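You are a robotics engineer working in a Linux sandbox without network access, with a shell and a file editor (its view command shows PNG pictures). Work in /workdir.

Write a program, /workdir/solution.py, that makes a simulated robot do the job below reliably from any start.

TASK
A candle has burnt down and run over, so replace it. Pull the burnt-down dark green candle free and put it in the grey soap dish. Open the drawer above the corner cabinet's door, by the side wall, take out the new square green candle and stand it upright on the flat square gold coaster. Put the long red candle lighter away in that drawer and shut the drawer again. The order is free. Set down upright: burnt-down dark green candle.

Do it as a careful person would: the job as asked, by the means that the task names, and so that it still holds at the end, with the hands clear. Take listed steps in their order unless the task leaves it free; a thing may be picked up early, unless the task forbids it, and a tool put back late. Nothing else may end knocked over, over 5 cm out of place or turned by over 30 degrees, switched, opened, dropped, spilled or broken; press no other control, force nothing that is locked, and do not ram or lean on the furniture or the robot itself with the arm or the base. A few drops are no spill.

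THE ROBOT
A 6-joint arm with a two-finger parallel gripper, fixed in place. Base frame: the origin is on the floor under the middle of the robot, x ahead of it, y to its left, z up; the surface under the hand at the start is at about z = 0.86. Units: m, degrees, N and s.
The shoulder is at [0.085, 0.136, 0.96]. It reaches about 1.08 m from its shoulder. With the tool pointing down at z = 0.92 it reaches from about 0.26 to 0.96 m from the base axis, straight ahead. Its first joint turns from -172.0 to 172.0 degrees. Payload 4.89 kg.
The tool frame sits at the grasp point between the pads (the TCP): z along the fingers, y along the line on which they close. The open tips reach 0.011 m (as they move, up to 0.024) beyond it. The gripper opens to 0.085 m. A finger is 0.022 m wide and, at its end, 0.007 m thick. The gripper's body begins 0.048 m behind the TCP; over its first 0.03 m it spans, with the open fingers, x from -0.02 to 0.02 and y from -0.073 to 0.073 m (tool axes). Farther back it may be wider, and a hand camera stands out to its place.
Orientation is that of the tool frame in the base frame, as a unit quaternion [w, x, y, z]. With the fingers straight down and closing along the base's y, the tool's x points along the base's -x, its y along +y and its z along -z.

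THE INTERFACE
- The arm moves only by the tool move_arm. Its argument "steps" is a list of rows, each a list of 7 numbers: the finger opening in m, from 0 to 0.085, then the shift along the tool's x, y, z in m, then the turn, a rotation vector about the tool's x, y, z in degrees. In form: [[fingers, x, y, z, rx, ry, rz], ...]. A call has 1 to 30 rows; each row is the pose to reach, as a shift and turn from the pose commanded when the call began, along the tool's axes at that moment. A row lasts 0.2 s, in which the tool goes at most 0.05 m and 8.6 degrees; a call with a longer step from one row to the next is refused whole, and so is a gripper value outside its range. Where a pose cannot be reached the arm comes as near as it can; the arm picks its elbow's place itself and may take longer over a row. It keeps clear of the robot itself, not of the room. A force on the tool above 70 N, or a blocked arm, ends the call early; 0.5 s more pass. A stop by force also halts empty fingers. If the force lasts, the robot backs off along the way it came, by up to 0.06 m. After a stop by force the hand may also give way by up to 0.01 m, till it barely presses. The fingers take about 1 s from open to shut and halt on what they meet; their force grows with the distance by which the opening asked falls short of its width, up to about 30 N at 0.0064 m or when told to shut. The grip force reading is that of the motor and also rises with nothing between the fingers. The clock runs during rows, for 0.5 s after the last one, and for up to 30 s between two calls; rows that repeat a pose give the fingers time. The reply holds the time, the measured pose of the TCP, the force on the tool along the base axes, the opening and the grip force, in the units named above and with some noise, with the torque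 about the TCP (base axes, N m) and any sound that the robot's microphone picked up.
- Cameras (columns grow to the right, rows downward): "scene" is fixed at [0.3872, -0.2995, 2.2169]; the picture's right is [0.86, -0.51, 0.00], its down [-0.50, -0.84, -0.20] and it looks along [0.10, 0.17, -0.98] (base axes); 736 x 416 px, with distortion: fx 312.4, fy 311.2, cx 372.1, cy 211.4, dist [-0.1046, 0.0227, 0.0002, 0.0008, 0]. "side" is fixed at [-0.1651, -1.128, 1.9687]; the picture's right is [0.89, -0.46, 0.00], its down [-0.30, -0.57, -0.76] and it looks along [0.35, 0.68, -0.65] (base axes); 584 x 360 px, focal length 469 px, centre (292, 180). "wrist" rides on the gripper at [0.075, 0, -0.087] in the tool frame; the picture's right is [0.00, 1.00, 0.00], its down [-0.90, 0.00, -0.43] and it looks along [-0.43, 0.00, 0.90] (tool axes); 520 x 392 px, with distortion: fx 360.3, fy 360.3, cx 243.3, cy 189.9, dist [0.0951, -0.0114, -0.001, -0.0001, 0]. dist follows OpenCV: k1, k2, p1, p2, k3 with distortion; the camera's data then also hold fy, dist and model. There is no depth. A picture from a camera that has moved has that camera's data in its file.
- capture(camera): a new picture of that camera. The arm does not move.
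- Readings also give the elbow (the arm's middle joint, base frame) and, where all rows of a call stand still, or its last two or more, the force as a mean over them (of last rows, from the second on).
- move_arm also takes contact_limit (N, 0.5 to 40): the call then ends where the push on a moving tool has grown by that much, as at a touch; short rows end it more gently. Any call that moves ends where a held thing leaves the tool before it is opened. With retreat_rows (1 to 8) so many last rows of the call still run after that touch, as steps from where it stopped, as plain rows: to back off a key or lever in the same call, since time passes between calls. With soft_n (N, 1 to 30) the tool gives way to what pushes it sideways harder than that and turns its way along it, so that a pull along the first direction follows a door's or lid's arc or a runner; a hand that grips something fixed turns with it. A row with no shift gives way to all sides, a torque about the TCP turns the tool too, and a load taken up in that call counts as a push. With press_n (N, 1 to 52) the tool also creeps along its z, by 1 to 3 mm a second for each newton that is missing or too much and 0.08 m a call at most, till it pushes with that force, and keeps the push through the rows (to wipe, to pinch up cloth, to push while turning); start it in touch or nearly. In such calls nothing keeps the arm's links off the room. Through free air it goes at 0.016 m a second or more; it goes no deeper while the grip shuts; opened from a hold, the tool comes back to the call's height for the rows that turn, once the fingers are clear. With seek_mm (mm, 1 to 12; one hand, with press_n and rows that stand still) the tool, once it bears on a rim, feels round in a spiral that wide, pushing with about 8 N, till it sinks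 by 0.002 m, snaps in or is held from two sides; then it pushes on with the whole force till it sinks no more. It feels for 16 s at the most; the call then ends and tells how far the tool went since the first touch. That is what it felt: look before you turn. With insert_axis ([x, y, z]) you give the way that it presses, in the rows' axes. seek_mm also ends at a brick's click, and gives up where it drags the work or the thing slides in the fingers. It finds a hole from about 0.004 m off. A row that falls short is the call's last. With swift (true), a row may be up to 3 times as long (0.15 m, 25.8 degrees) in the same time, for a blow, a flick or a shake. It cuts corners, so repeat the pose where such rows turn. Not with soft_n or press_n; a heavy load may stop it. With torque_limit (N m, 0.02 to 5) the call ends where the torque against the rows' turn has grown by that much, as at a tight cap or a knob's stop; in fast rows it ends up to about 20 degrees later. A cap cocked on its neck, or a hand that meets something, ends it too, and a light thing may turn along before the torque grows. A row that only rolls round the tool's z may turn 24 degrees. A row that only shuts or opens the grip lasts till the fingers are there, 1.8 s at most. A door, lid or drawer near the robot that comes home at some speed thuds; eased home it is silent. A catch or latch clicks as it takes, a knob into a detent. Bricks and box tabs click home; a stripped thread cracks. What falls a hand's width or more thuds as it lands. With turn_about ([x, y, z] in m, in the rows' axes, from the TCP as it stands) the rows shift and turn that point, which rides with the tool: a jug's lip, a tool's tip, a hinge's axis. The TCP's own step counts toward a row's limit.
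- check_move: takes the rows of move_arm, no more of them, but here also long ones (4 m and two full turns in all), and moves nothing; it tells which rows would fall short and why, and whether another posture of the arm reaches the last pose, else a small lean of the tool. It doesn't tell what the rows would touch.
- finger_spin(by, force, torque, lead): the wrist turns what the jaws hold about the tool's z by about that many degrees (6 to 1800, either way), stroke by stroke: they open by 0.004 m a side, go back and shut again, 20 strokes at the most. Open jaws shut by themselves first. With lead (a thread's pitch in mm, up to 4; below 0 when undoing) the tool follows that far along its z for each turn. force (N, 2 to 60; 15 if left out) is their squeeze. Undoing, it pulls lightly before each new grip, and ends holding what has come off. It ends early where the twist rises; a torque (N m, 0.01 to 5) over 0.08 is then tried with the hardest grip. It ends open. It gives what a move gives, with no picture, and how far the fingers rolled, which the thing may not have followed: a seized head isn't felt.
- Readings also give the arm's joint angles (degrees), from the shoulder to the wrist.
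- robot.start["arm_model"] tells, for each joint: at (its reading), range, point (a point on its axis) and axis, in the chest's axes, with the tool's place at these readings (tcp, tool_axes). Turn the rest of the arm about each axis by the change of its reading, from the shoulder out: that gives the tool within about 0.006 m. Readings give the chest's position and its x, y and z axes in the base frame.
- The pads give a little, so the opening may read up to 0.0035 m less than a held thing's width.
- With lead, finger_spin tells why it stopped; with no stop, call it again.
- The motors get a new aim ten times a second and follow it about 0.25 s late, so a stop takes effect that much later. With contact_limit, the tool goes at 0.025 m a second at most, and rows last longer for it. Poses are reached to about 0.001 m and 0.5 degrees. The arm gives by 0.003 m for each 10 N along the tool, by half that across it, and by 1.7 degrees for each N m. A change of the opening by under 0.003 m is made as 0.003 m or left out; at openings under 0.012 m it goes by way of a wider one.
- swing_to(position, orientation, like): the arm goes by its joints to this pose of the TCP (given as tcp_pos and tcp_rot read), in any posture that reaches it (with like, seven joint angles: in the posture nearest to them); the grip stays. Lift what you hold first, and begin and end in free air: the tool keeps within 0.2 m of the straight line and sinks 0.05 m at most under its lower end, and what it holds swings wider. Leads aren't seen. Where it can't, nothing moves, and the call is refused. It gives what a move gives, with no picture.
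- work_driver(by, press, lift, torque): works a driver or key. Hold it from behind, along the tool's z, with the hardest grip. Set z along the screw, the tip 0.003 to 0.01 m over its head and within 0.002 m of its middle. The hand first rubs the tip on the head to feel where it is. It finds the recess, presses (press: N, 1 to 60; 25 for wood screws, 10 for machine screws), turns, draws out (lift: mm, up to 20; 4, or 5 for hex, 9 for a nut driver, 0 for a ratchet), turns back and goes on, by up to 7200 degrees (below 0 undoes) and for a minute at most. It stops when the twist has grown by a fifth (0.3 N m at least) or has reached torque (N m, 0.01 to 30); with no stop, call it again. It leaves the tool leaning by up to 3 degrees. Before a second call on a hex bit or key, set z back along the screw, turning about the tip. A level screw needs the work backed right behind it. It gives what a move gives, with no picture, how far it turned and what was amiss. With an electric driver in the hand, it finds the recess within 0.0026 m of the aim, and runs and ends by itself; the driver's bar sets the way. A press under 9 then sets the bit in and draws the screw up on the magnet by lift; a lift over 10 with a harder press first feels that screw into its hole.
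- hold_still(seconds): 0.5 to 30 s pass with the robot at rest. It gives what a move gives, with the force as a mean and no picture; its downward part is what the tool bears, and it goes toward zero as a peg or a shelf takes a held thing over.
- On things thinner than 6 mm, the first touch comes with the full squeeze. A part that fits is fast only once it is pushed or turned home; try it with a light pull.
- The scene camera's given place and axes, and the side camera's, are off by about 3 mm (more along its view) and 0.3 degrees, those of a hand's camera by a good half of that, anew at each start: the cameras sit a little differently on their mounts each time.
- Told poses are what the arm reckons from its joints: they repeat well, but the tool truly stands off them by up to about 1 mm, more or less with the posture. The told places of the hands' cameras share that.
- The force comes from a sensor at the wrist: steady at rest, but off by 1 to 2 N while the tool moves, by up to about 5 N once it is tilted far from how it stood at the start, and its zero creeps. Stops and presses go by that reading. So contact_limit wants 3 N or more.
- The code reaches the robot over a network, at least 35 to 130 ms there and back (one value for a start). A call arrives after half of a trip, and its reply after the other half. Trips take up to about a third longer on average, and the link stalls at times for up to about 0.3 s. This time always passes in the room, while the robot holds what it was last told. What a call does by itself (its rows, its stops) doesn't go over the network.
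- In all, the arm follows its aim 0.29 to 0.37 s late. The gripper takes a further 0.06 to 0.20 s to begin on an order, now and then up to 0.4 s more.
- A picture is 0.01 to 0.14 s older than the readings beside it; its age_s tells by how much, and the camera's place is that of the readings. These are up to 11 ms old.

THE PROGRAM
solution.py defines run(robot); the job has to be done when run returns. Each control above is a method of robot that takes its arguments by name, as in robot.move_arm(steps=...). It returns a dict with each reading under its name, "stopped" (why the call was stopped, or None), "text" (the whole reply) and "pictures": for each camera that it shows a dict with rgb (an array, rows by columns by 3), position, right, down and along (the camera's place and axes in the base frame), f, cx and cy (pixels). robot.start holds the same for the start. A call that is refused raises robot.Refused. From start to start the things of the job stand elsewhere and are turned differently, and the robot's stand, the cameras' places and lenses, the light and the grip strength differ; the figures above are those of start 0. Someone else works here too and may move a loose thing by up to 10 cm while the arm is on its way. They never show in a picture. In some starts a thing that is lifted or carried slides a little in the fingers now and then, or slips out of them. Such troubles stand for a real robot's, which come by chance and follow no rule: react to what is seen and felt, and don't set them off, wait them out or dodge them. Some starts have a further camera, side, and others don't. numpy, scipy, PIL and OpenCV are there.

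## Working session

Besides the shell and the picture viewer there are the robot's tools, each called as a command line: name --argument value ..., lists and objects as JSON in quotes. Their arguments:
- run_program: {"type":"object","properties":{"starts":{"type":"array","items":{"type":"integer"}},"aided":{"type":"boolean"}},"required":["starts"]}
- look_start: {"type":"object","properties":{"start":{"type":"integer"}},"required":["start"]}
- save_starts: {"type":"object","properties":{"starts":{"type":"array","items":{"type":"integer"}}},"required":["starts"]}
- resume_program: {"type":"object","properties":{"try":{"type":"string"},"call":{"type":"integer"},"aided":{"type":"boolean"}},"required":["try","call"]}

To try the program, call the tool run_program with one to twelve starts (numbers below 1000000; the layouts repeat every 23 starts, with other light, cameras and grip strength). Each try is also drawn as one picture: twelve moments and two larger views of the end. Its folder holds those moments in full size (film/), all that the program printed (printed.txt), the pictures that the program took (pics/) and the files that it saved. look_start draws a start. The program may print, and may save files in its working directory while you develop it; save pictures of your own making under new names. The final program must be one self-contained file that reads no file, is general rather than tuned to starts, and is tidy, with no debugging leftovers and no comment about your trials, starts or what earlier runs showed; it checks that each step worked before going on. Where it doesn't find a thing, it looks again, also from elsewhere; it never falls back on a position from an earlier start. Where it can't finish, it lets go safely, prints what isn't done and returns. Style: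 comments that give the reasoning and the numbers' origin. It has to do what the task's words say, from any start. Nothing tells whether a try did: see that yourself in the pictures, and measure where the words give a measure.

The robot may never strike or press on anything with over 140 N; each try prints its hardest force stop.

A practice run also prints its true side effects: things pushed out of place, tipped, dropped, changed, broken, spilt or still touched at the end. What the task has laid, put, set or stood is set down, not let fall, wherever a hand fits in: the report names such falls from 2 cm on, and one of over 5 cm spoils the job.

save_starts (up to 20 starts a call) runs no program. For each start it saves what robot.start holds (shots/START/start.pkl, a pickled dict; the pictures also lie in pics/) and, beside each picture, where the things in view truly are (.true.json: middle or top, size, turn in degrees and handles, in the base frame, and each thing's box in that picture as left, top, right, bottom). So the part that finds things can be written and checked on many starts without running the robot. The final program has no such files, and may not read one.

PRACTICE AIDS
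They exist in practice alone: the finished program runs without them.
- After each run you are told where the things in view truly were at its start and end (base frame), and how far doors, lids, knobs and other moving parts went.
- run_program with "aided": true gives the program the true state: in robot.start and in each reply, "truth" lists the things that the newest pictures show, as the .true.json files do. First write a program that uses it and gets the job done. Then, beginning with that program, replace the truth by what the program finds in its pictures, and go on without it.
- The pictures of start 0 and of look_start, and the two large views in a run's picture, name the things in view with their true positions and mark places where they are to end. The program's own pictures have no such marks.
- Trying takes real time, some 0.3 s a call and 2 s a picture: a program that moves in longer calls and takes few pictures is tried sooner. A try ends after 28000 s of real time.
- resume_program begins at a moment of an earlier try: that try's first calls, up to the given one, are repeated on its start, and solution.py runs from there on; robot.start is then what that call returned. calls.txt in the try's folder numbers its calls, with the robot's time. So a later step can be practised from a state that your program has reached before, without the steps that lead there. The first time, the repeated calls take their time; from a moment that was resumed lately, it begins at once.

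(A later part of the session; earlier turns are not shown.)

resume_program --try "runs/023_start2" --call 91

```text
start 2: the program ran to its end; ended at 224 s after 34 calls; force stops 0; side effects: stub is still touched; picture: runs/027_start2/film.png
truly, at the start (base frame, m): burnt-down candle middle [1.009, 0.2, 0.894], turned -81.0 degrees; soap dish middle [0.639, -0.116, 0.872], turned 35.0 degrees; corner cabinet drawer middle [0.887, -0.039, 0.737], slid to 0.0 (shut 0.0, open 0.615); candle coaster middle [1.008, 0.202, 0.861], turned -81.0 degrees; candle lighter middle [0.31, 0.266, 0.87], turned -162.0 degrees; candle lid middle [0.651, 0.403, 0.923], turned -45.0 degrees; lighter button middle [0.328, 0.272, 0.884], slid to -0.0 (shut 0.0, open 0.005); candle snuffer middle [0.476, 0.462, 0.877], turned 133.0 degrees; jar candle middle [0.651, 0.403, 0.893], turned -45.0 degrees; plastic scraper middle [0.657, 0.183, 0.867], turned -41.0 degrees; tealight holder middle [0.576, 0.484, 0.873], turned -45.0 degrees; mouthwash cap middle [0.802, 0.279, 0.97], turned -85.0 degrees; soap pump middle [0.826, 0.23, 1.003], slid to -0.0 (shut 0.0, open 0.009); spray bottle middle [0.566, 0.601, 0.995], turned -60.0 degrees; mouthwash bottle middle [0.802, 0.279, 0.918], turned -85.0 degrees; top vanity drawer middle [0.51, 0.34, 0.742], slid to 0.0 (shut 0.0, open 0.615)
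truly, at the end (base frame, m): burnt-down candle middle [1.009, 0.201, 0.899], turned -81.0 degrees; soap dish middle [0.639, -0.116, 0.872], turned 35.0 degrees; corner cabinet drawer middle [0.606, -0.32, 0.737], slid to 0.3976 (shut 0.0, open 0.615); new square candle middle [0.526, -0.446, 0.754], turned -66.0 degrees; candle coaster middle [1.008, 0.202, 0.861], turned -81.0 degrees; candle lighter middle [0.565, -0.286, 0.729], turned 135.0 degrees; corner cabinet drawer inside top [0.656, -0.27, 0.72], turned -45.0 degrees; wax drip middle [0.996, 0.238, 0.861], turned -81.0 degrees; wax lump middle [0.968, 0.163, 0.862], turned -81.0 degrees; wax slab middle [1.023, 0.143, 0.865], turned -81.0 degrees; wax run middle [1.089, 0.203, 0.862], turned -81.0 degrees; bath oil bottle middle [0.869, 0.176, 0.919], turned -80.0 degrees; tube cap middle [0.92, 0.313, 0.87], turned 164.0 degrees; face wash tube middle [0.92, 0.313, 0.935], turned 164.0 degrees; hand soap bottle middle [0.828, 0.23, 0.924], turned -72.0 degrees; travel toothbrush middle [0.94, 0.375, 0.926], turned -84.0 degrees
truly, parts that move: corner cabinet drawer slides from 0 (shut) to 615 (open) mm: 0 at the start, 0 to 397.6 on the way, 397.6 at the end; lighter button slides from 0 (shut) to 5 (open) mm: -0 at the start, -0 to -0 on the way, -0 at the end; soap pump slides from 0 (shut) to 9 (open) mm: -0 at the start, -0 to -0 on the way, -0 at the end; top vanity drawer slides from 0 (shut) to 615 (open) mm: 0 at the start, 0 to 0 on the way, 0 at the end
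twist | 0.3 F[ 2. -3. -8.] M[ 0.21 -0.29 -0.81] w61.5 | 0.3 F[ 2. -3. -8.] M[ 0.22 -0.32 -1.03] w61.5 | 0.5 F[ 2. -3. -8.] M[ 0.09 -0.2  -1.16] w61.9 | 0.5 F[ 2. -3. -8.] M[ 0.11 -0.15 -1.43] w61.9
twist- | 0.3 F[ 4.  1. -9.] M[ 0.17 -0.2   0.1 ] w61.5 | 0.5 F[ 4. -0. -9.] M[ 0.23 -0.25  0.31] w61.1 | 0.7 F[ 6. -2. -8.] M[ 0.2  -0.36  0.46] w61.1 | 0.9 F[ 6. -4. -8.] M[ 0.15 -0.31  0.42] w61.1
pitch | 0.3 F[  4.   3. -11.] M[ 0.04 -0.07 -0.29] w61.5 | 0.3 F[ 4.  2. -9.] M[ 0.03 -0.07 -0.31] w61.5 | 0.4 F[ 3.  2. -9.] M[ 0.08 -0.12 -0.33] w61.5 | 0.5 F[ 4.  2. -9.] M[ 0.03  0.06 -0.26] w61.5
pitch- | 0.4 F[  4.   1. -10.] M[ 0.15 -0.42 -0.29] w61.5 | 5.7 F[ 0.  0. -2.] M[ 0.01  0.04 -0.02] w61.5
free
```

```bash
cd /workdir && ls && cat build.sh mkexp.sh && cat src/a_geom.py src/b_hand.py
```

```text
aided_v1.py
base.py
build.sh
cam.py
ev.py
final.py
kin.py
mkexp.sh
mock.py
mont.py
old
pics
runs
shots
solution.py
src
start0
summ.py
t1.py
t10.py
t11.py
t12.py
t13.py
t2.py
t3.py
t4.py
t5.py
t6.py
t7.py
t8.py
t9.py
ut.py
v
#!/bin/sh
cd /workdir; cat src/a_geom.py src/c_see.py src/d_room.py src/b_hand.py src/e_job.py > final.py
if [ "$1" = final ]; then cp final.py solution.py; else cat final.py src/z_dev.py > solution.py; fi
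python3 -c "import runpy; runpy.run_path('/workdir/solution.py')"
#!/bin/sh
cd /workdir; ./build.sh final; cat final.py src/z_model.py $1 > solution.py; python3 -c "import runpy; runpy.run_path('/workdir/solution.py')"
import itertools

import cv2
import numpy as np
from scipy import ndimage, optimize, stats
from scipy.spatial.transform import Rotation

UP = np.array([0.0, 0.0, 1.0])


class Trouble(Exception):
    """A step did not work out; the message says why."""


def unit(v):
    v = np.asarray(v, float)
    return v / np.linalg.norm(v)


def heading(degrees):
    """The level unit vector at this azimuth."""
    a = np.radians(degrees)
    return np.array([np.cos(a), np.sin(a), 0.0])


def azimuth(v):
    return float(np.degrees(np.arctan2(v[1], v[0])))


def wrap(degrees, period=360.0):
    return (degrees + period / 2) % period - period / 2


def turn(axis, degrees):
    return Rotation.from_rotvec(unit(axis) * degrees, degrees=True).as_matrix()


def at_height(p, z):
    return np.array([p[0], p[1], z])


def tool(toward, lean=0.0, roll=0.0):
    """Tool axes with the fingers leaning from straight down toward an azimuth.

    At roll 0 the jaws close level and the camera trails on the low side; at 180 it rides on top.
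    """
    down = np.diag([-1.0, 1.0, -1.0])
    return turn(UP, toward) @ turn((0, 1, 0), -lean) @ down @ turn(UP, roll)


class Arm:
    """Closed-form kinematics of the arm in its elbow-up posture, sized from the robot's own model."""

    def __init__(self, start):
        model = start["arm_model"]
        real = [i for i, a in enumerate(model["axis"]) if np.linalg.norm(a) > 0.5]
        point, axis = np.array(model["point"])[real], np.array(model["axis"])[real]
        self.real, self.limits = real, np.array(model["range"])[real]
        self.foot = np.array(start["chest position"]) + point[0]
        side = unit(axis[1])
        flat = point - np.outer(point @ side, side)
        self.upper, self.fore = np.linalg.norm(flat[2] - flat[1]), np.linalg.norm(flat[3] - flat[2])
        self.offset = (point[5] - point[0]) @ side
        self.wrist = np.linalg.norm(flat[5] - flat[3] - ((flat[5] - flat[3]) @ axis[5]) * axis[5])
        self.hand = abs((np.array(model["tcp"]) - point[4]) @ axis[5])

    def joints(self, p, R):
        """Joint angles of a tool pose, whatever their limits; None where the arm is too short."""
        z = R[:, 2]
        w = p - self.hand * z - self.foot
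        radius = np.hypot(w[0], w[1])
        if radius <= self.offset:
            return None
        base = azimuth(w) - np.degrees(np.arcsin(self.offset / radius))
        out, side = heading(base), heading(base + 90)
        link = unit(np.cross(z, side))
        w = w - self.wrist * link
        r, h = w @ out, w[2]
        bend = (r * r + h * h - self.upper ** 2 - self.fore ** 2) / (2 * self.upper * self.fore)
        if abs(bend) > 1:
            return None
        elbow = np.arccos(bend)
        lift = np.arctan2(r, h) - np.arctan2(self.fore * np.sin(elbow), self.upper + self.fore * bend)
        pitch = lift + elbow + np.arctan2(link[2], link @ out)
        roll = np.arctan2(z @ np.cross(R[:, 0], link), -link @ R[:, 0])
        return np.r_[base, np.degrees([lift, elbow, pitch, np.arccos(z @ side), roll])]

    def solve(self, p, R, elbow=10.0):
        """Joint angles within the limits and with the elbow still bent by `elbow`, else None."""
        q = self.joints(p, R)
        if q is None or q[2] < elbow or np.any(q < self.limits[:, 0] + 1) or np.any(q > self.limits[:, 1] - 1):
            return None
        # The robot's own mast, as check_move reports it: turned left, the upper arm cannot lean back far.
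        if q[0] < -92 or q[1] < np.interp(q[0], [10, 35, 50, 90, 110], [-45, -20, -14, -8, 0]):
            return None
        return q

    def ease(self, p, R, wrist=0.0):
        """The pose with R leaned and turned as little as the reach needs, the last joint staying on the side of `wrist`."""
        across = np.cross(heading(azimuth(p - self.foot)), UP)
        for lean, swing in sorted(itertools.product(range(-40, 51, 2), range(-30, 31, 2)), key=lambda c: np.abs(c).sum()):
            eased = turn(across, lean) @ turn(UP, swing) @ R
            q = self.solve(p, eased, elbow=8)
            if q is not None and abs(q[5] - wrist) < 200:
                return p, eased
        raise Trouble("a place is out of reach")

    def pose(self, q):
        out, side = heading(q[0]), heading(q[0] + 90)
        a, b, c, d = np.radians([q[1], q[1] + q[2], q[3] - q[1] - q[2], q[4]])
        link = np.cos(c) * out + np.sin(c) * UP
        z = np.cos(d) * side + np.sin(d) * np.cross(side, link)
        x = turn(z, q[5]) @ -link
        p = (self.foot + (self.upper * np.sin(a) + self.fore * np.sin(b)) * out + self.offset * side
             + (self.upper * np.cos(a) + self.fore * np.cos(b)) * UP + self.wrist * link + self.hand * z)
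        return p, np.column_stack([x, np.cross(z, x), z])


def tip(opening):
    """How far the fingertips stand beyond the TCP; they swing forward as they shut."""
    return float(np.interp(opening, [0.03, 0.045, 0.06, 0.075, 0.085], [0.024, 0.0225, 0.0195, 0.015, 0.011]))


def hand_balls(p, R, opening):
    """Balls (x, y, z, radius) that fill the fingers, the gripper's body and the camera."""
    end, half = tip(opening), opening / 2
    finger = [(half + 0.003, end - d, 0.005) for d in (0.005, 0.015, 0.03)]
    finger += [(half + 0.018, end - 0.05, 0.013), (0.045 + 0.18 * opening, -0.08, 0.014), (0.02, -0.07, 0.02)]
    balls = [(x, side * y, z, r) for y, z, r in finger for side in (-1, 1) for x in (-0.006, 0.006)]
    balls += [(0, 0, z, 0.04) for z in np.arange(-0.11, -0.29, -0.025)]
    balls = np.array(balls + [(-0.04, 0, -0.102, 0.021), (0.08, 0, -0.1, 0.022)])
    return np.column_stack([p + balls[:, :3] @ R.T, balls[:, 3]])


def aim(R, point, height, slant):
    """TCP place at this height from which the wrist camera sees the point `slant` degrees off the tool's axis."""
    eye, ray = R @ (0.075, 0, -0.087), R @ turn((0, 1, 0), -slant) @ UP
    return point - eye - ray * (point[2] - height - eye[2]) / ray[2]


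class Load:
    """A thing in the fingers. With the tool at the same lean and roll it is upright, whichever way the tool faces."""

    def __init__(self, hand, foot, body, lean, roll):
        self.offset, self.body = hand.R.T @ (foot - hand.p), (body - hand.p) @ hand.R
        self.lean, self.roll, self.width = lean, roll, hand.width

    def pose(self, foot, toward):
        R = tool(toward, self.lean, self.roll)
        return foot - R @ self.offset, R


class Hand:
    """Moves the tool along paths given in the base frame and keeps the latest readings."""

    def __init__(self, robot):
        self.robot, self.arm = robot, Arm(robot.start)
        self.opening, self.load = 0.085, None
        self.note(robot.start)

    def note(self, reply):
        w, x, y, z = reply["tcp_rot"]
        self.p, self.R = np.array(reply["tcp_pos"]), Rotation.from_quat([x, y, z, w]).as_matrix()
        self.q = np.array(reply["joint angles"])[self.arm.real]
        self.width, self.force = reply["gripper_width"], np.array(reply["wrist_force"])
        self.stopped = reply["stopped"]

    def send(self, rows, **options):
        try:
            self.note(self.robot.move_arm(steps=[[float(x) for x in (self.opening, *row)] for row in rows], **options))
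        except self.robot.Refused as refusal:
            raise Trouble(f"a move was refused: {refusal}")

    def follow(self, poses, **options):
        """Runs through the poses, one to a row. False if it ended at a touch that contact_limit asked for."""
        while poses:
            rows = []
            for p, R in poses[:30]:
                spin = Rotation.from_matrix(self.R.T @ R).as_rotvec(degrees=True)
                if rows and np.linalg.norm(spin) > 165:  # a rotation vector flips over at 180 degrees
                    break
                rows.append((*(self.R.T @ (p - self.p)), *spin))
            poses = poses[len(rows):]
            self.send(rows, **options)
            if self.load and (self.width < self.load.width - 0.015 or "left the tool" in (self.stopped or "")):
                self.load = None
                raise Trouble("it slipped out of the fingers")
            if self.stopped and "contact_limit" not in options:
                raise Trouble(f"the arm was stopped: {self.stopped}")
            if self.stopped:
                return False
        return True

    def line(self, p, R=None, step=0.03, **options):
        R = self.R if R is None else R
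        spin = Rotation.from_matrix(self.R.T @ R).as_rotvec()
        n = int(max(1, np.ceil(np.linalg.norm(p - self.p) / step), np.ceil(np.degrees(np.linalg.norm(spin)) / 5)))
        return self.follow([(self.p + (p - self.p) * k / n, self.R @ Rotation.from_rotvec(spin * k / n).as_matrix())
                            for k in range(1, n + 1)], **options)

    def travel(self, *stops):
        """Goes through the poses on straight lines, turning as the joints do so that the wrist never unwinds."""
        fine, p0, q0 = [], self.p, self.q
        for p1, R1 in stops:
            q1 = self.arm.solve(p1, R1, elbow=4)
            if q1 is None:
                raise Trouble("a place is out of reach")
            for t in np.linspace(0, 1, 201)[1:]:
                swung, R = self.arm.pose(q0 + (q1 - q0) * t)
                straight = p0 + (p1 - p0) * t
                # Where the line leaves the arm's reach, keep as near to it as the reach allows.
                share = next((s for s in np.linspace(0, 1, 21)
                              if self.arm.solve(straight + (swung - straight) * s, R, elbow=4) is not None), 1)
                fine.append((straight + (swung - straight) * share, R))
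            p0, q0 = p1, q1
        poses, p, R = [], self.p, self.R
        for (p1, R1), (p2, R2) in zip(fine, fine[1:]):  # rows of 0.04 m and 7 degrees, inside the robot's limits
            if np.linalg.norm(p2 - p) > 0.04 or np.trace(R.T @ R2) < 1 + 2 * np.cos(np.radians(7)):
                p, R = p1, R1
                poses.append((p, R))
        self.follow(poses + [fine[-1]])
        if np.linalg.norm(self.p - p0) > 0.01:
            raise Trouble("the arm fell short of a place")

    def rise(self, height):
        if self.p[2] < height - 0.005:
            self.travel(self.arm.ease(at_height(self.p, height), self.R, self.q[5]))

    def grip(self, opening):
        self.opening = opening
        self.send([np.zeros(6)] * 2)
        return self.width

    def release(self):
        """Opens by 0.005 m a side: enough to come away freely, and little enough for tight places."""
        self.load = None
        self.grip(min(self.width + 0.01, 0.085))

    def look(self, camera="wrist"):
        """A new picture, with the fingers and what they hold marked as hiding the view."""
        end, half = tip(self.width) + 0.001, self.width / 2
        finger = np.array([(x, half + y, z) for x in (-0.014, 0.014)
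                           for y, z in ((-0.001, end), (0.009, end), (-0.001, -0.03), (0.045, -0.025))])
        shapes = [finger, finger * (1, -1, 1)] + ([self.load.body] if self.load else [])
        return Picture(self.robot.capture(camera=camera)["pictures"][camera], [self.p + s @ self.R.T for s in shapes])
```

```bash
cd /workdir && cat src/c_see.py src/d_room.py
```

```text
def ramp(x, low, high):
    return np.clip((x - low) / (high - low), 0, 1)


def block(length, width, low, high, corner=0.0):
    """Corner points of a box standing on the origin, its upright edges rounded by `corner`."""
    ring = [np.sign(heading(quarter + 45)) * (length / 2 - corner, width / 2 - corner, 0) + corner * heading(quarter + a)
            for quarter in (0, 90, 180, 270) for a in ((0, 30, 60, 90) if corner else (0,))]
    return np.array([at_height(p, z) for z in (low, high) for p in ring])


class Picture:
    """A camera's picture with its geometry, in logarithmic colour ratios, which exposure leaves alone."""

    def __init__(self, shot, hidden=()):
        self.eye = np.array(shot["position"], float)
        self.axes = np.array([shot["right"], shot["down"], shot["along"]], float)
        self.focal, self.middle = np.array([shot["f"], shot.get("fy", shot["f"])]), np.array([shot["cx"], shot["cy"]])
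        self.dist = np.array(shot.get("dist", np.zeros(5)), float)
        rgb = cv2.GaussianBlur(np.asarray(shot["rgb"], np.float32), (0, 0), 0.7) + 2
        self.light = np.log(rgb.mean(2))
        self.red, self.blue = np.log(rgb[..., 0] / rgb[..., 1]), np.log(rgb[..., 2] / rgb[..., 1])
        # Counter, walls, floor and drawer all have as much red as green, so the median is the colour cast.
        self.red -= np.median(self.red)
        self.clear = np.ones(self.light.shape, np.float32)
        for points in hidden:
            cv2.fillConvexPoly(self.clear, self.outline(points).astype(np.int32), 0)
        self.olive = ramp(-self.blue, 0.28, 0.42) * ramp(-abs(self.red), -0.12, -0.07)
        # Lightness against the counter nearby, since its sheen varies over the picture.
        weight = cv2.GaussianBlur(self.olive * self.clear, (0, 0), 40)
        self.shade = self.light - (cv2.GaussianBlur(self.light * self.olive * self.clear, (0, 0), 40)
                                   + 1e-3 * np.median(self.light)) / (weight + 1e-3)

    def pixels(self, points):
        d = (np.asarray(points) - self.eye) @ self.axes.T
        x, y = np.moveaxis(d[..., :2] / np.maximum(d[..., 2:], 1e-3), -1, 0)
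        k1, k2, p1, p2, k3 = self.dist
        r2 = np.minimum(x * x + y * y, 2.5)  # the lens polynomial folds back far outside the picture
        radial = 1 + r2 * (k1 + r2 * (k2 + r2 * k3))
        return self.middle + self.focal * np.stack([x * radial + 2 * p1 * x * y + p2 * (r2 + 2 * x * x),
                                                    y * radial + 2 * p2 * x * y + p1 * (r2 + 2 * y * y)], -1)

    def outline(self, points):
        return cv2.convexHull(np.clip(self.pixels(points), -5e3, 5e3).astype(np.float32))[:, 0]

    @staticmethod
    def read(image, pixels):
        """Values of an image at an array of pixel places, 0 outside it."""
        at = np.clip(pixels, -9, 9e3).astype(np.float32).reshape(-1, pixels.shape[-2], 2)
        return cv2.remap(image.astype(np.float32), at, None, cv2.INTER_LINEAR).reshape(pixels.shape[:-1])

    def sample(self, image, points):
        return self.read(image, self.pixels(points))


def grid(centre, half, cell, toward=0.0):
    """Points of a level square; columns run along the azimuth `toward`, rows 90 degrees left of it."""
    steps = np.arange(-round(half / cell), round(half / cell) + 1) * cell
    return centre + steps[None, :, None] * heading(toward) + steps[:, None, None] * heading(toward + 90)


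class Sighting:
    """Where a thing stands: the middle of its foot, its azimuth and how well it matched, from 0 to 1."""

    def __init__(self, foot, yaw, score):
        self.foot, self.yaw, self.score = foot, yaw, score


class Thing:
    """A convex shape of known size in a known colour; `period` is the turn after which it looks the same."""

    def __init__(self, name, points, colour, period, least):
        self.name, self.points, self.colour, self.period, self.least = name, points, colour, period, least

    def placed(self, foot, yaw):
        return foot + self.points @ turn(UP, yaw).T

    def search(self, picture, around, reach, ground=None, part=0.5):
        """Best match on a plan of the picture: the colour inside the shape less that in a ring round it."""
        cell, ring = max(0.003, reach / 130), 0.012
        size = np.linalg.norm(self.points[:, :2], axis=1).max() + ring
        plan = grid(around + UP * self.points[:, 2].max(), reach + size, cell)
        allowed = np.ones(plan.shape[:2], np.float32) if ground is None else ground(plan).astype(np.float32)
        seen = picture.sample(picture.clear, plan) * allowed
        colour = picture.sample(self.colour(picture), plan) * seen
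        near = allowed * (np.linalg.norm((plan - around)[..., :2], axis=2) <= reach)
        n, best = int(size / cell) + 1, Sighting(around, 0.0, 0.0)
        disc = cv2.getStructuringElement(cv2.MORPH_ELLIPSE, (2 * round(ring / cell) + 1,) * 2)
        for yaw in range(0, self.period, 6):
            inner = np.zeros((2 * n + 1, 2 * n + 1), np.float32)
            corners = np.round((self.placed(0, yaw)[:, :2] / cell + n) * 16).astype(np.int32)
            cv2.fillConvexPoly(inner, cv2.convexHull(corners), 1, shift=4)
            outer = cv2.dilate(inner, disc) - inner
            (a, sa), (b, sb) = ([cv2.filter2D(m, -1, k / k.sum()) for m in (colour, seen)] for k in (inner, outer))
            # Where less than `part` of it is in view the match counts for less.
            score = (a / np.maximum(sa, part) - (b + 1e-3) / (sb + 1e-3)) * near
            i = np.unravel_index(score.argmax(), score.shape)
            if score[i] > best.score:
                best = Sighting(at_height(plan[i], around[2]), float(yaw), float(score[i]))
        return best

    def contrast(self, picture, colour, points):
        """Mean step of the colour across the outline that these corner points have in the picture."""
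        hull = picture.outline(points)
        side = np.roll(hull, -1, 0) - hull
        length = np.linalg.norm(side, axis=1) + 1e-6
        along = (np.arange(120) + 0.5) / 120 * length.sum()
        k = np.minimum(np.searchsorted(np.cumsum(length), along), len(hull) - 1)
        tangent = side[k] / length[k, None]
        on = hull[k] + tangent * (along - (np.cumsum(length) - length)[k])[:, None]
        across = on + np.array([-1, -2.5, 1, 2.5])[:, None, None] * (tangent[:, ::-1] * (1, -1))
        value, seen = picture.read(colour, across), picture.read(picture.clear, across).min(0)
        return float(((value[0] + value[1] - value[2] - value[3]) / 2 * seen).mean())

    def refine(self, picture, rough):
        """Moves and turns the shape till it lies on what the picture shows."""
        colour = self.colour(picture)

        def moved(x):  # x: shift in mm and turn in degrees
            return rough.foot + (x[0] / 1e3, x[1] / 1e3, 0), rough.yaw + x[2]

        def misfit(x):
            return -self.contrast(picture, colour, self.placed(*moved(x)))

        tries = [np.array([x, y, a], float) for x in range(-6, 7, 2) for y in range(-6, 7, 2) for a in (-4, 0, 4)]
        x = min(tries, key=misfit)
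        x = optimize.minimize(misfit, x, method="Nelder-Mead", options=dict(
            initial_simplex=np.vstack([x, x + 1.5 * np.eye(3)]), xatol=0.1, fatol=1e-3)).x
        return Sighting(*moved(x), rough.score)

    def find(self, picture, around, reach, ground=None):
        rough = self.search(picture, around, reach, ground)
        return self.refine(picture, rough) if rough.score >= self.least else None


class Streaks(Thing):
    """A thing known by streaks of colour on it; its points are the streaks' ends, in pairs."""

    def search(self, picture, around, reach, ground=None):
        """Best match on a plan of the picture, judged by the faintest streak; broad patches do not count."""
        cell, best = 0.002, Sighting(around, 0.0, 0.0)
        plan = grid(around + UP * self.points[:, 2].mean(), reach + 0.03, cell)
        colour = picture.sample(self.colour(picture) * picture.clear, plan)
        thin = cv2.dilate(cv2.morphologyEx(colour, cv2.MORPH_TOPHAT, np.ones((6, 6))), np.ones((3, 3)))
        near = (np.linalg.norm((plan - around)[..., :2], axis=2) <= reach) * (1 if ground is None else ground(plan))
        for yaw in range(0, self.period, 6):
            ends = self.placed(0, yaw)[:, :2] / cell
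            streaks = np.round(np.linspace(ends[::2], ends[1::2], 4, axis=1)).astype(int)
            score = near * np.min([sum(np.roll(thin, -at, (1, 0)) for at in streak) / 4 for streak in streaks], 0)
            i = np.unravel_index(score.argmax(), score.shape)
            if score[i] > best.score:
                best = Sighting(at_height(plan[i], around[2]), float(yaw), float(score[i]))
        return best

    def contrast(self, picture, colour, points):
        along = np.linspace(points[::2], points[1::2], 9)
        spread = along + 0.0015 * np.array([heading(a) for a in (0, 90, 180, 270)])[:, None, None]
        return float((picture.sample(colour, spread) * picture.sample(picture.clear, spread)).mean())


LIGHTER = Thing("lighter", block(0.116, 0.028, 0.006, 0.017, 0.004),
                lambda p: ramp(p.red, 0.08, 0.26) * ramp(p.blue, -0.5, -0.35), 180, 0.3)
DISH = Thing("soap dish", np.vstack([block(0.123, 0.088, 0.02, 0.024, 0.022), block(0.105, 0.07, 0, 0.001, 0.018)]),
             lambda p: ramp(p.blue, -0.4, -0.22) * ramp(-abs(p.red), -0.14, -0.08) * ramp(-p.shade, -1.0, -0.8), 180, 0.5)
STUB = Streaks("burnt-down candle", np.array([[-8, 23, 26], [12, 23, 26], [-23, -8, 28], [-22, 10, 30], [24, -6, 26], [22, 14, 30]]) / 1e3,
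               lambda p: ramp(p.red, 0.0, 0.2), 360, 0.6)
COASTER = Thing("coaster", block(0.064, 0.064, 0, 0.002), lambda p: ramp(p.shade, 0.15, 0.55) * ramp(-p.blue, 0.15, 0.3), 90, 0.4)
CANDLE = Thing("new candle", block(0.057, 0.057, 0.05, 0.07),
               lambda p: ramp(-p.red, 0.04, 0.12) * ramp(-p.blue, 0.12, 0.25), 90, 0.4)


# Sizes of the furniture, measured in wrist pictures and by touch. u and v are those of `Room`.
TOP = 0.86  # the counter's top
SLAB = 0.03  # its thickness
UPSTAND = 0.96  # top of the stone strip along the walls
EDGE = 0.014  # v of the counter's front edge
BACK = 0.68  # v of the strip along the back wall
WALL = 0.285  # u of the side wall
BAR = 0.756  # height of the drawer's handle
POST = 0.08  # u of the handle's posts, either way
INSIDE = 0.2155  # u of the drawer's inner sides, either way
FRONT = 0.068  # from the handle's bar to the drawer's inner front
FLOOR = 0.719  # the drawer's floor
SIDES, PANEL = 0.795, 0.825  # tops of the drawer's sides and of its front panel
CROWDED = 0.36  # v behind which bottles and other tall things stand


class Room:
    """The furniture's frame: from the middle of the shut drawer's handle, u runs right and v into the counter."""

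    def __init__(self, inward, origin):
        self.inward, self.origin, self.pulled = inward, origin, 0.0
        self.u, self.v = heading(inward - 90), heading(inward)

    def at(self, u, v, z):
        """Base-frame points; the coordinates may be arrays that broadcast."""
        return self.origin + np.multiply.outer(u, self.u) + np.multiply.outer(v, self.v) + np.multiply.outer(z, UP)

    def local(self, points):
        d = np.asarray(points) - self.origin
        return d @ self.u, d @ self.v, d[..., 2]

    def on_counter(self, points):
        u, v, _ = self.local(points)
        return (u < WALL - 0.02) & (v > EDGE) & (v < BACK)

    def on_front(self, points):
        return self.on_counter(points) & (self.local(points)[1] < CROWDED)

    def in_drawer(self, points):
        u, v, _ = self.local(points)
        return (abs(u) < INSIDE) & (v > FRONT - self.pulled) & (v < EDGE)

    def clearance(self, balls):
        """Least distance of balls (x, y, z, radius) from the counter, the wall and the open drawer's walls."""
        front, outside = FRONT - self.pulled, INSIDE + 0.012
        boxes = np.array([[-2, EDGE, 0, WALL, 1, TOP], [WALL, -2, 0, 1, 2, 2],
                          [-0.25, front - 0.033, 0, 0.25, front - 0.012, PANEL],
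                          [-outside, front - 0.012, 0, outside, front, SIDES],
                          [INSIDE, front, 0, outside, EDGE, SIDES], [-outside, front, 0, -INSIDE, EDGE, SIDES]])
        centres = np.stack(self.local(balls[:, :3]), -1)[:, None]
        gap = np.maximum(boxes[:, :3] - centres, centres - boxes[:, 3:])
        return (np.linalg.norm(np.maximum(gap, 0), axis=2) + np.minimum(gap.max(2), 0) - balls[:, 3:]).min()


def find_counter(picture):
    """A first Room, its origin at the edge before the robot: the olive top's longest straight side that faces it."""
    plan = grid(UP * TOP, 1.4, 0.006)
    seen = picture.sample(picture.clear, plan) > 0.99
    olive = ndimage.binary_opening(seen & (picture.sample(picture.olive, plan) > 0.5))
    labels, count = ndimage.label(olive)
    if not count:
        return None
    top = ndimage.binary_fill_holes(labels == 1 + np.bincount(labels.ravel())[1:].argmax())
    rim = top & ~ndimage.binary_erosion(top)
    angles = np.arange(0, 360, 0.5)
    depth = plan[rim] @ np.array([heading(a) for a in angles]).T
    nearest = np.percentile(depth, 2, axis=0)
    real = ndimage.binary_erosion(seen, iterations=4)[rim]  # where the picture ends is no edge
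    length = (abs(depth[real] - nearest) < 0.007).sum(0) * 0.006 * (nearest > 0.1)
    k = length.argmax()
    return Room(angles[k], (nearest[k] - EDGE) * heading(angles[k])) if length[k] > 0.25 else None


def find_wall(picture, room):
    """u of the side wall, where the olive stone ends with the top of its upstand; None if that is out of view."""
    u = np.arange(-1.0, 1.3, 0.004)
    plan = room.at(u[None, :], np.arange(0.05, 0.55, 0.005)[:, None], UPSTAND)
    seen = picture.sample(picture.clear, plan) > 0.99
    olive = ndimage.binary_opening(seen & (picture.sample(picture.olive, plan) > 0.5), np.ones((3, 3)))
    last = np.array([np.flatnonzero(row)[-1] if row.any() else 0 for row in olive])
    end = np.percentile(last, 90)
    flush = [k for row, k in enumerate(last) if 0 < k and abs(k - end) <= 3 and seen[row, k:k + 8].all()]
    return float(u[0] + 0.004 * np.median(flush)) if len(flush) >= 20 else None


def refit_edge(picture, room):
    """The Room set exactly by the slab's lower edge, seen from before the counter."""
    u, v = np.arange(-0.25, 0.25, 0.005), EDGE + np.arange(-0.06, 0.06, 0.0005)
    plan = room.at(u[:, None], v[None, :], TOP - SLAB)
    seen = ndimage.binary_erosion(picture.sample(picture.clear, plan) > 0.99, np.ones((1, 13)))
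    step = -ndimage.gaussian_filter1d(picture.sample(picture.blue, plan), 2, axis=1, order=1) * seen
    sharp = step.max(1) > max(0.01, 0.5 * np.percentile(step.max(1), 80))
    if sharp.sum() < 20:
        return None
    slope, middle = stats.theilslopes(v[step.argmax(1)][sharp], u[sharp], method="joint")[:2]
    return Room(room.inward + np.degrees(slope), room.at(0, middle - EDGE, 0))


def find_handle(picture, room):
    """u of the handle's middle. The bare steel hardly shows, but its two posts cross the front's level lines."""
    u, span = np.arange(-0.25, 0.25, 0.001), round(POST / 0.001)
    plan = room.at(u[:, None], np.arange(0.034, 0.054, 0.001)[None, :], BAR)
    seen = ndimage.binary_erosion(picture.sample(picture.clear, plan).min(1) > 0.99, iterations=5)
    light = picture.sample(picture.light, plan)
    odd = abs(light - ndimage.median_filter(light, (61, 1))).mean(1)
    post = ndimage.gaussian_filter1d(odd * seen, 4)
    pair = np.sqrt(post[:-2 * span] * post[2 * span:])
    k = pair.argmax()
    return float(u[k + span]) if pair[k] > 0.06 else None


def dark_lumps(picture, room):
    """Places where the burnt-down candle may be, best first: dark green lumps with bare counter all round."""
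    plan = room.at(np.arange(-1.0, WALL, 0.005)[None, :], np.arange(EDGE, BACK, 0.005)[:, None], TOP + 0.025)
    light, blue, olive = (picture.sample(m, plan) for m in (picture.light, picture.blue, picture.olive))
    darker, greyer = ndimage.median_filter(light, 25) - light, blue - ndimage.median_filter(blue, 25)
    # Shadows are as dark but more yellow than the stone, where the wax is less so; black things are not yellow at all.
    wax = ramp(darker, 0, 0.25) * ramp(greyer, -0.02, 0.08) * ramp(-blue, 0.1, 0.2)
    bare = olive * ramp(-abs(darker), -0.4, -0.2)
    r = np.hypot(*np.mgrid[-13:14, -13:14]) * 0.005
    inside, outside = (ndimage.convolve(m, k / k.sum(), mode="constant")
                       for m, k in ((wax, r < 0.03), (bare, abs(r - 0.055) < 0.01)))
    score = inside * outside ** 2
    peaks = (score == ndimage.maximum_filter(score, 21)) & (score > 0.04)
    return [at_height(p, TOP) for p in plan[peaks][np.argsort(-score[peaks])]]


def free_strip(picture, room):
    """v of a strip across the open drawer with nothing on it. Things show as edges; the shadows run along u."""
    v = np.arange(FRONT + 0.005 - room.pulled, EDGE - 0.03, 0.002)
    plan = room.at(np.arange(-0.18, 0.18, 0.002)[None, :], v[:, None], FLOOR + 0.01)
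    seen = ndimage.binary_erosion(picture.sample(picture.clear, plan) > 0.99, np.ones((1, 9)))
    edges = abs(ndimage.gaussian_filter(picture.sample(picture.light, plan), 1, order=(0, 1))) * seen
    busy = ndimage.maximum_filter1d(edges.max(1), 33)  # 0.066 m: the lighter between the opened fingers
    # The gripper's body, 0.073 m to either side, has to pass the counter's edge and the drawer's front.
    fits = (v < EDGE - 0.09) & (v > FRONT - room.pulled + 0.07)
    quiet = fits & (busy <= busy[fits].min() + 0.01)
    return float(v[ndimage.distance_transform_edt(quiet).argmax()])
```

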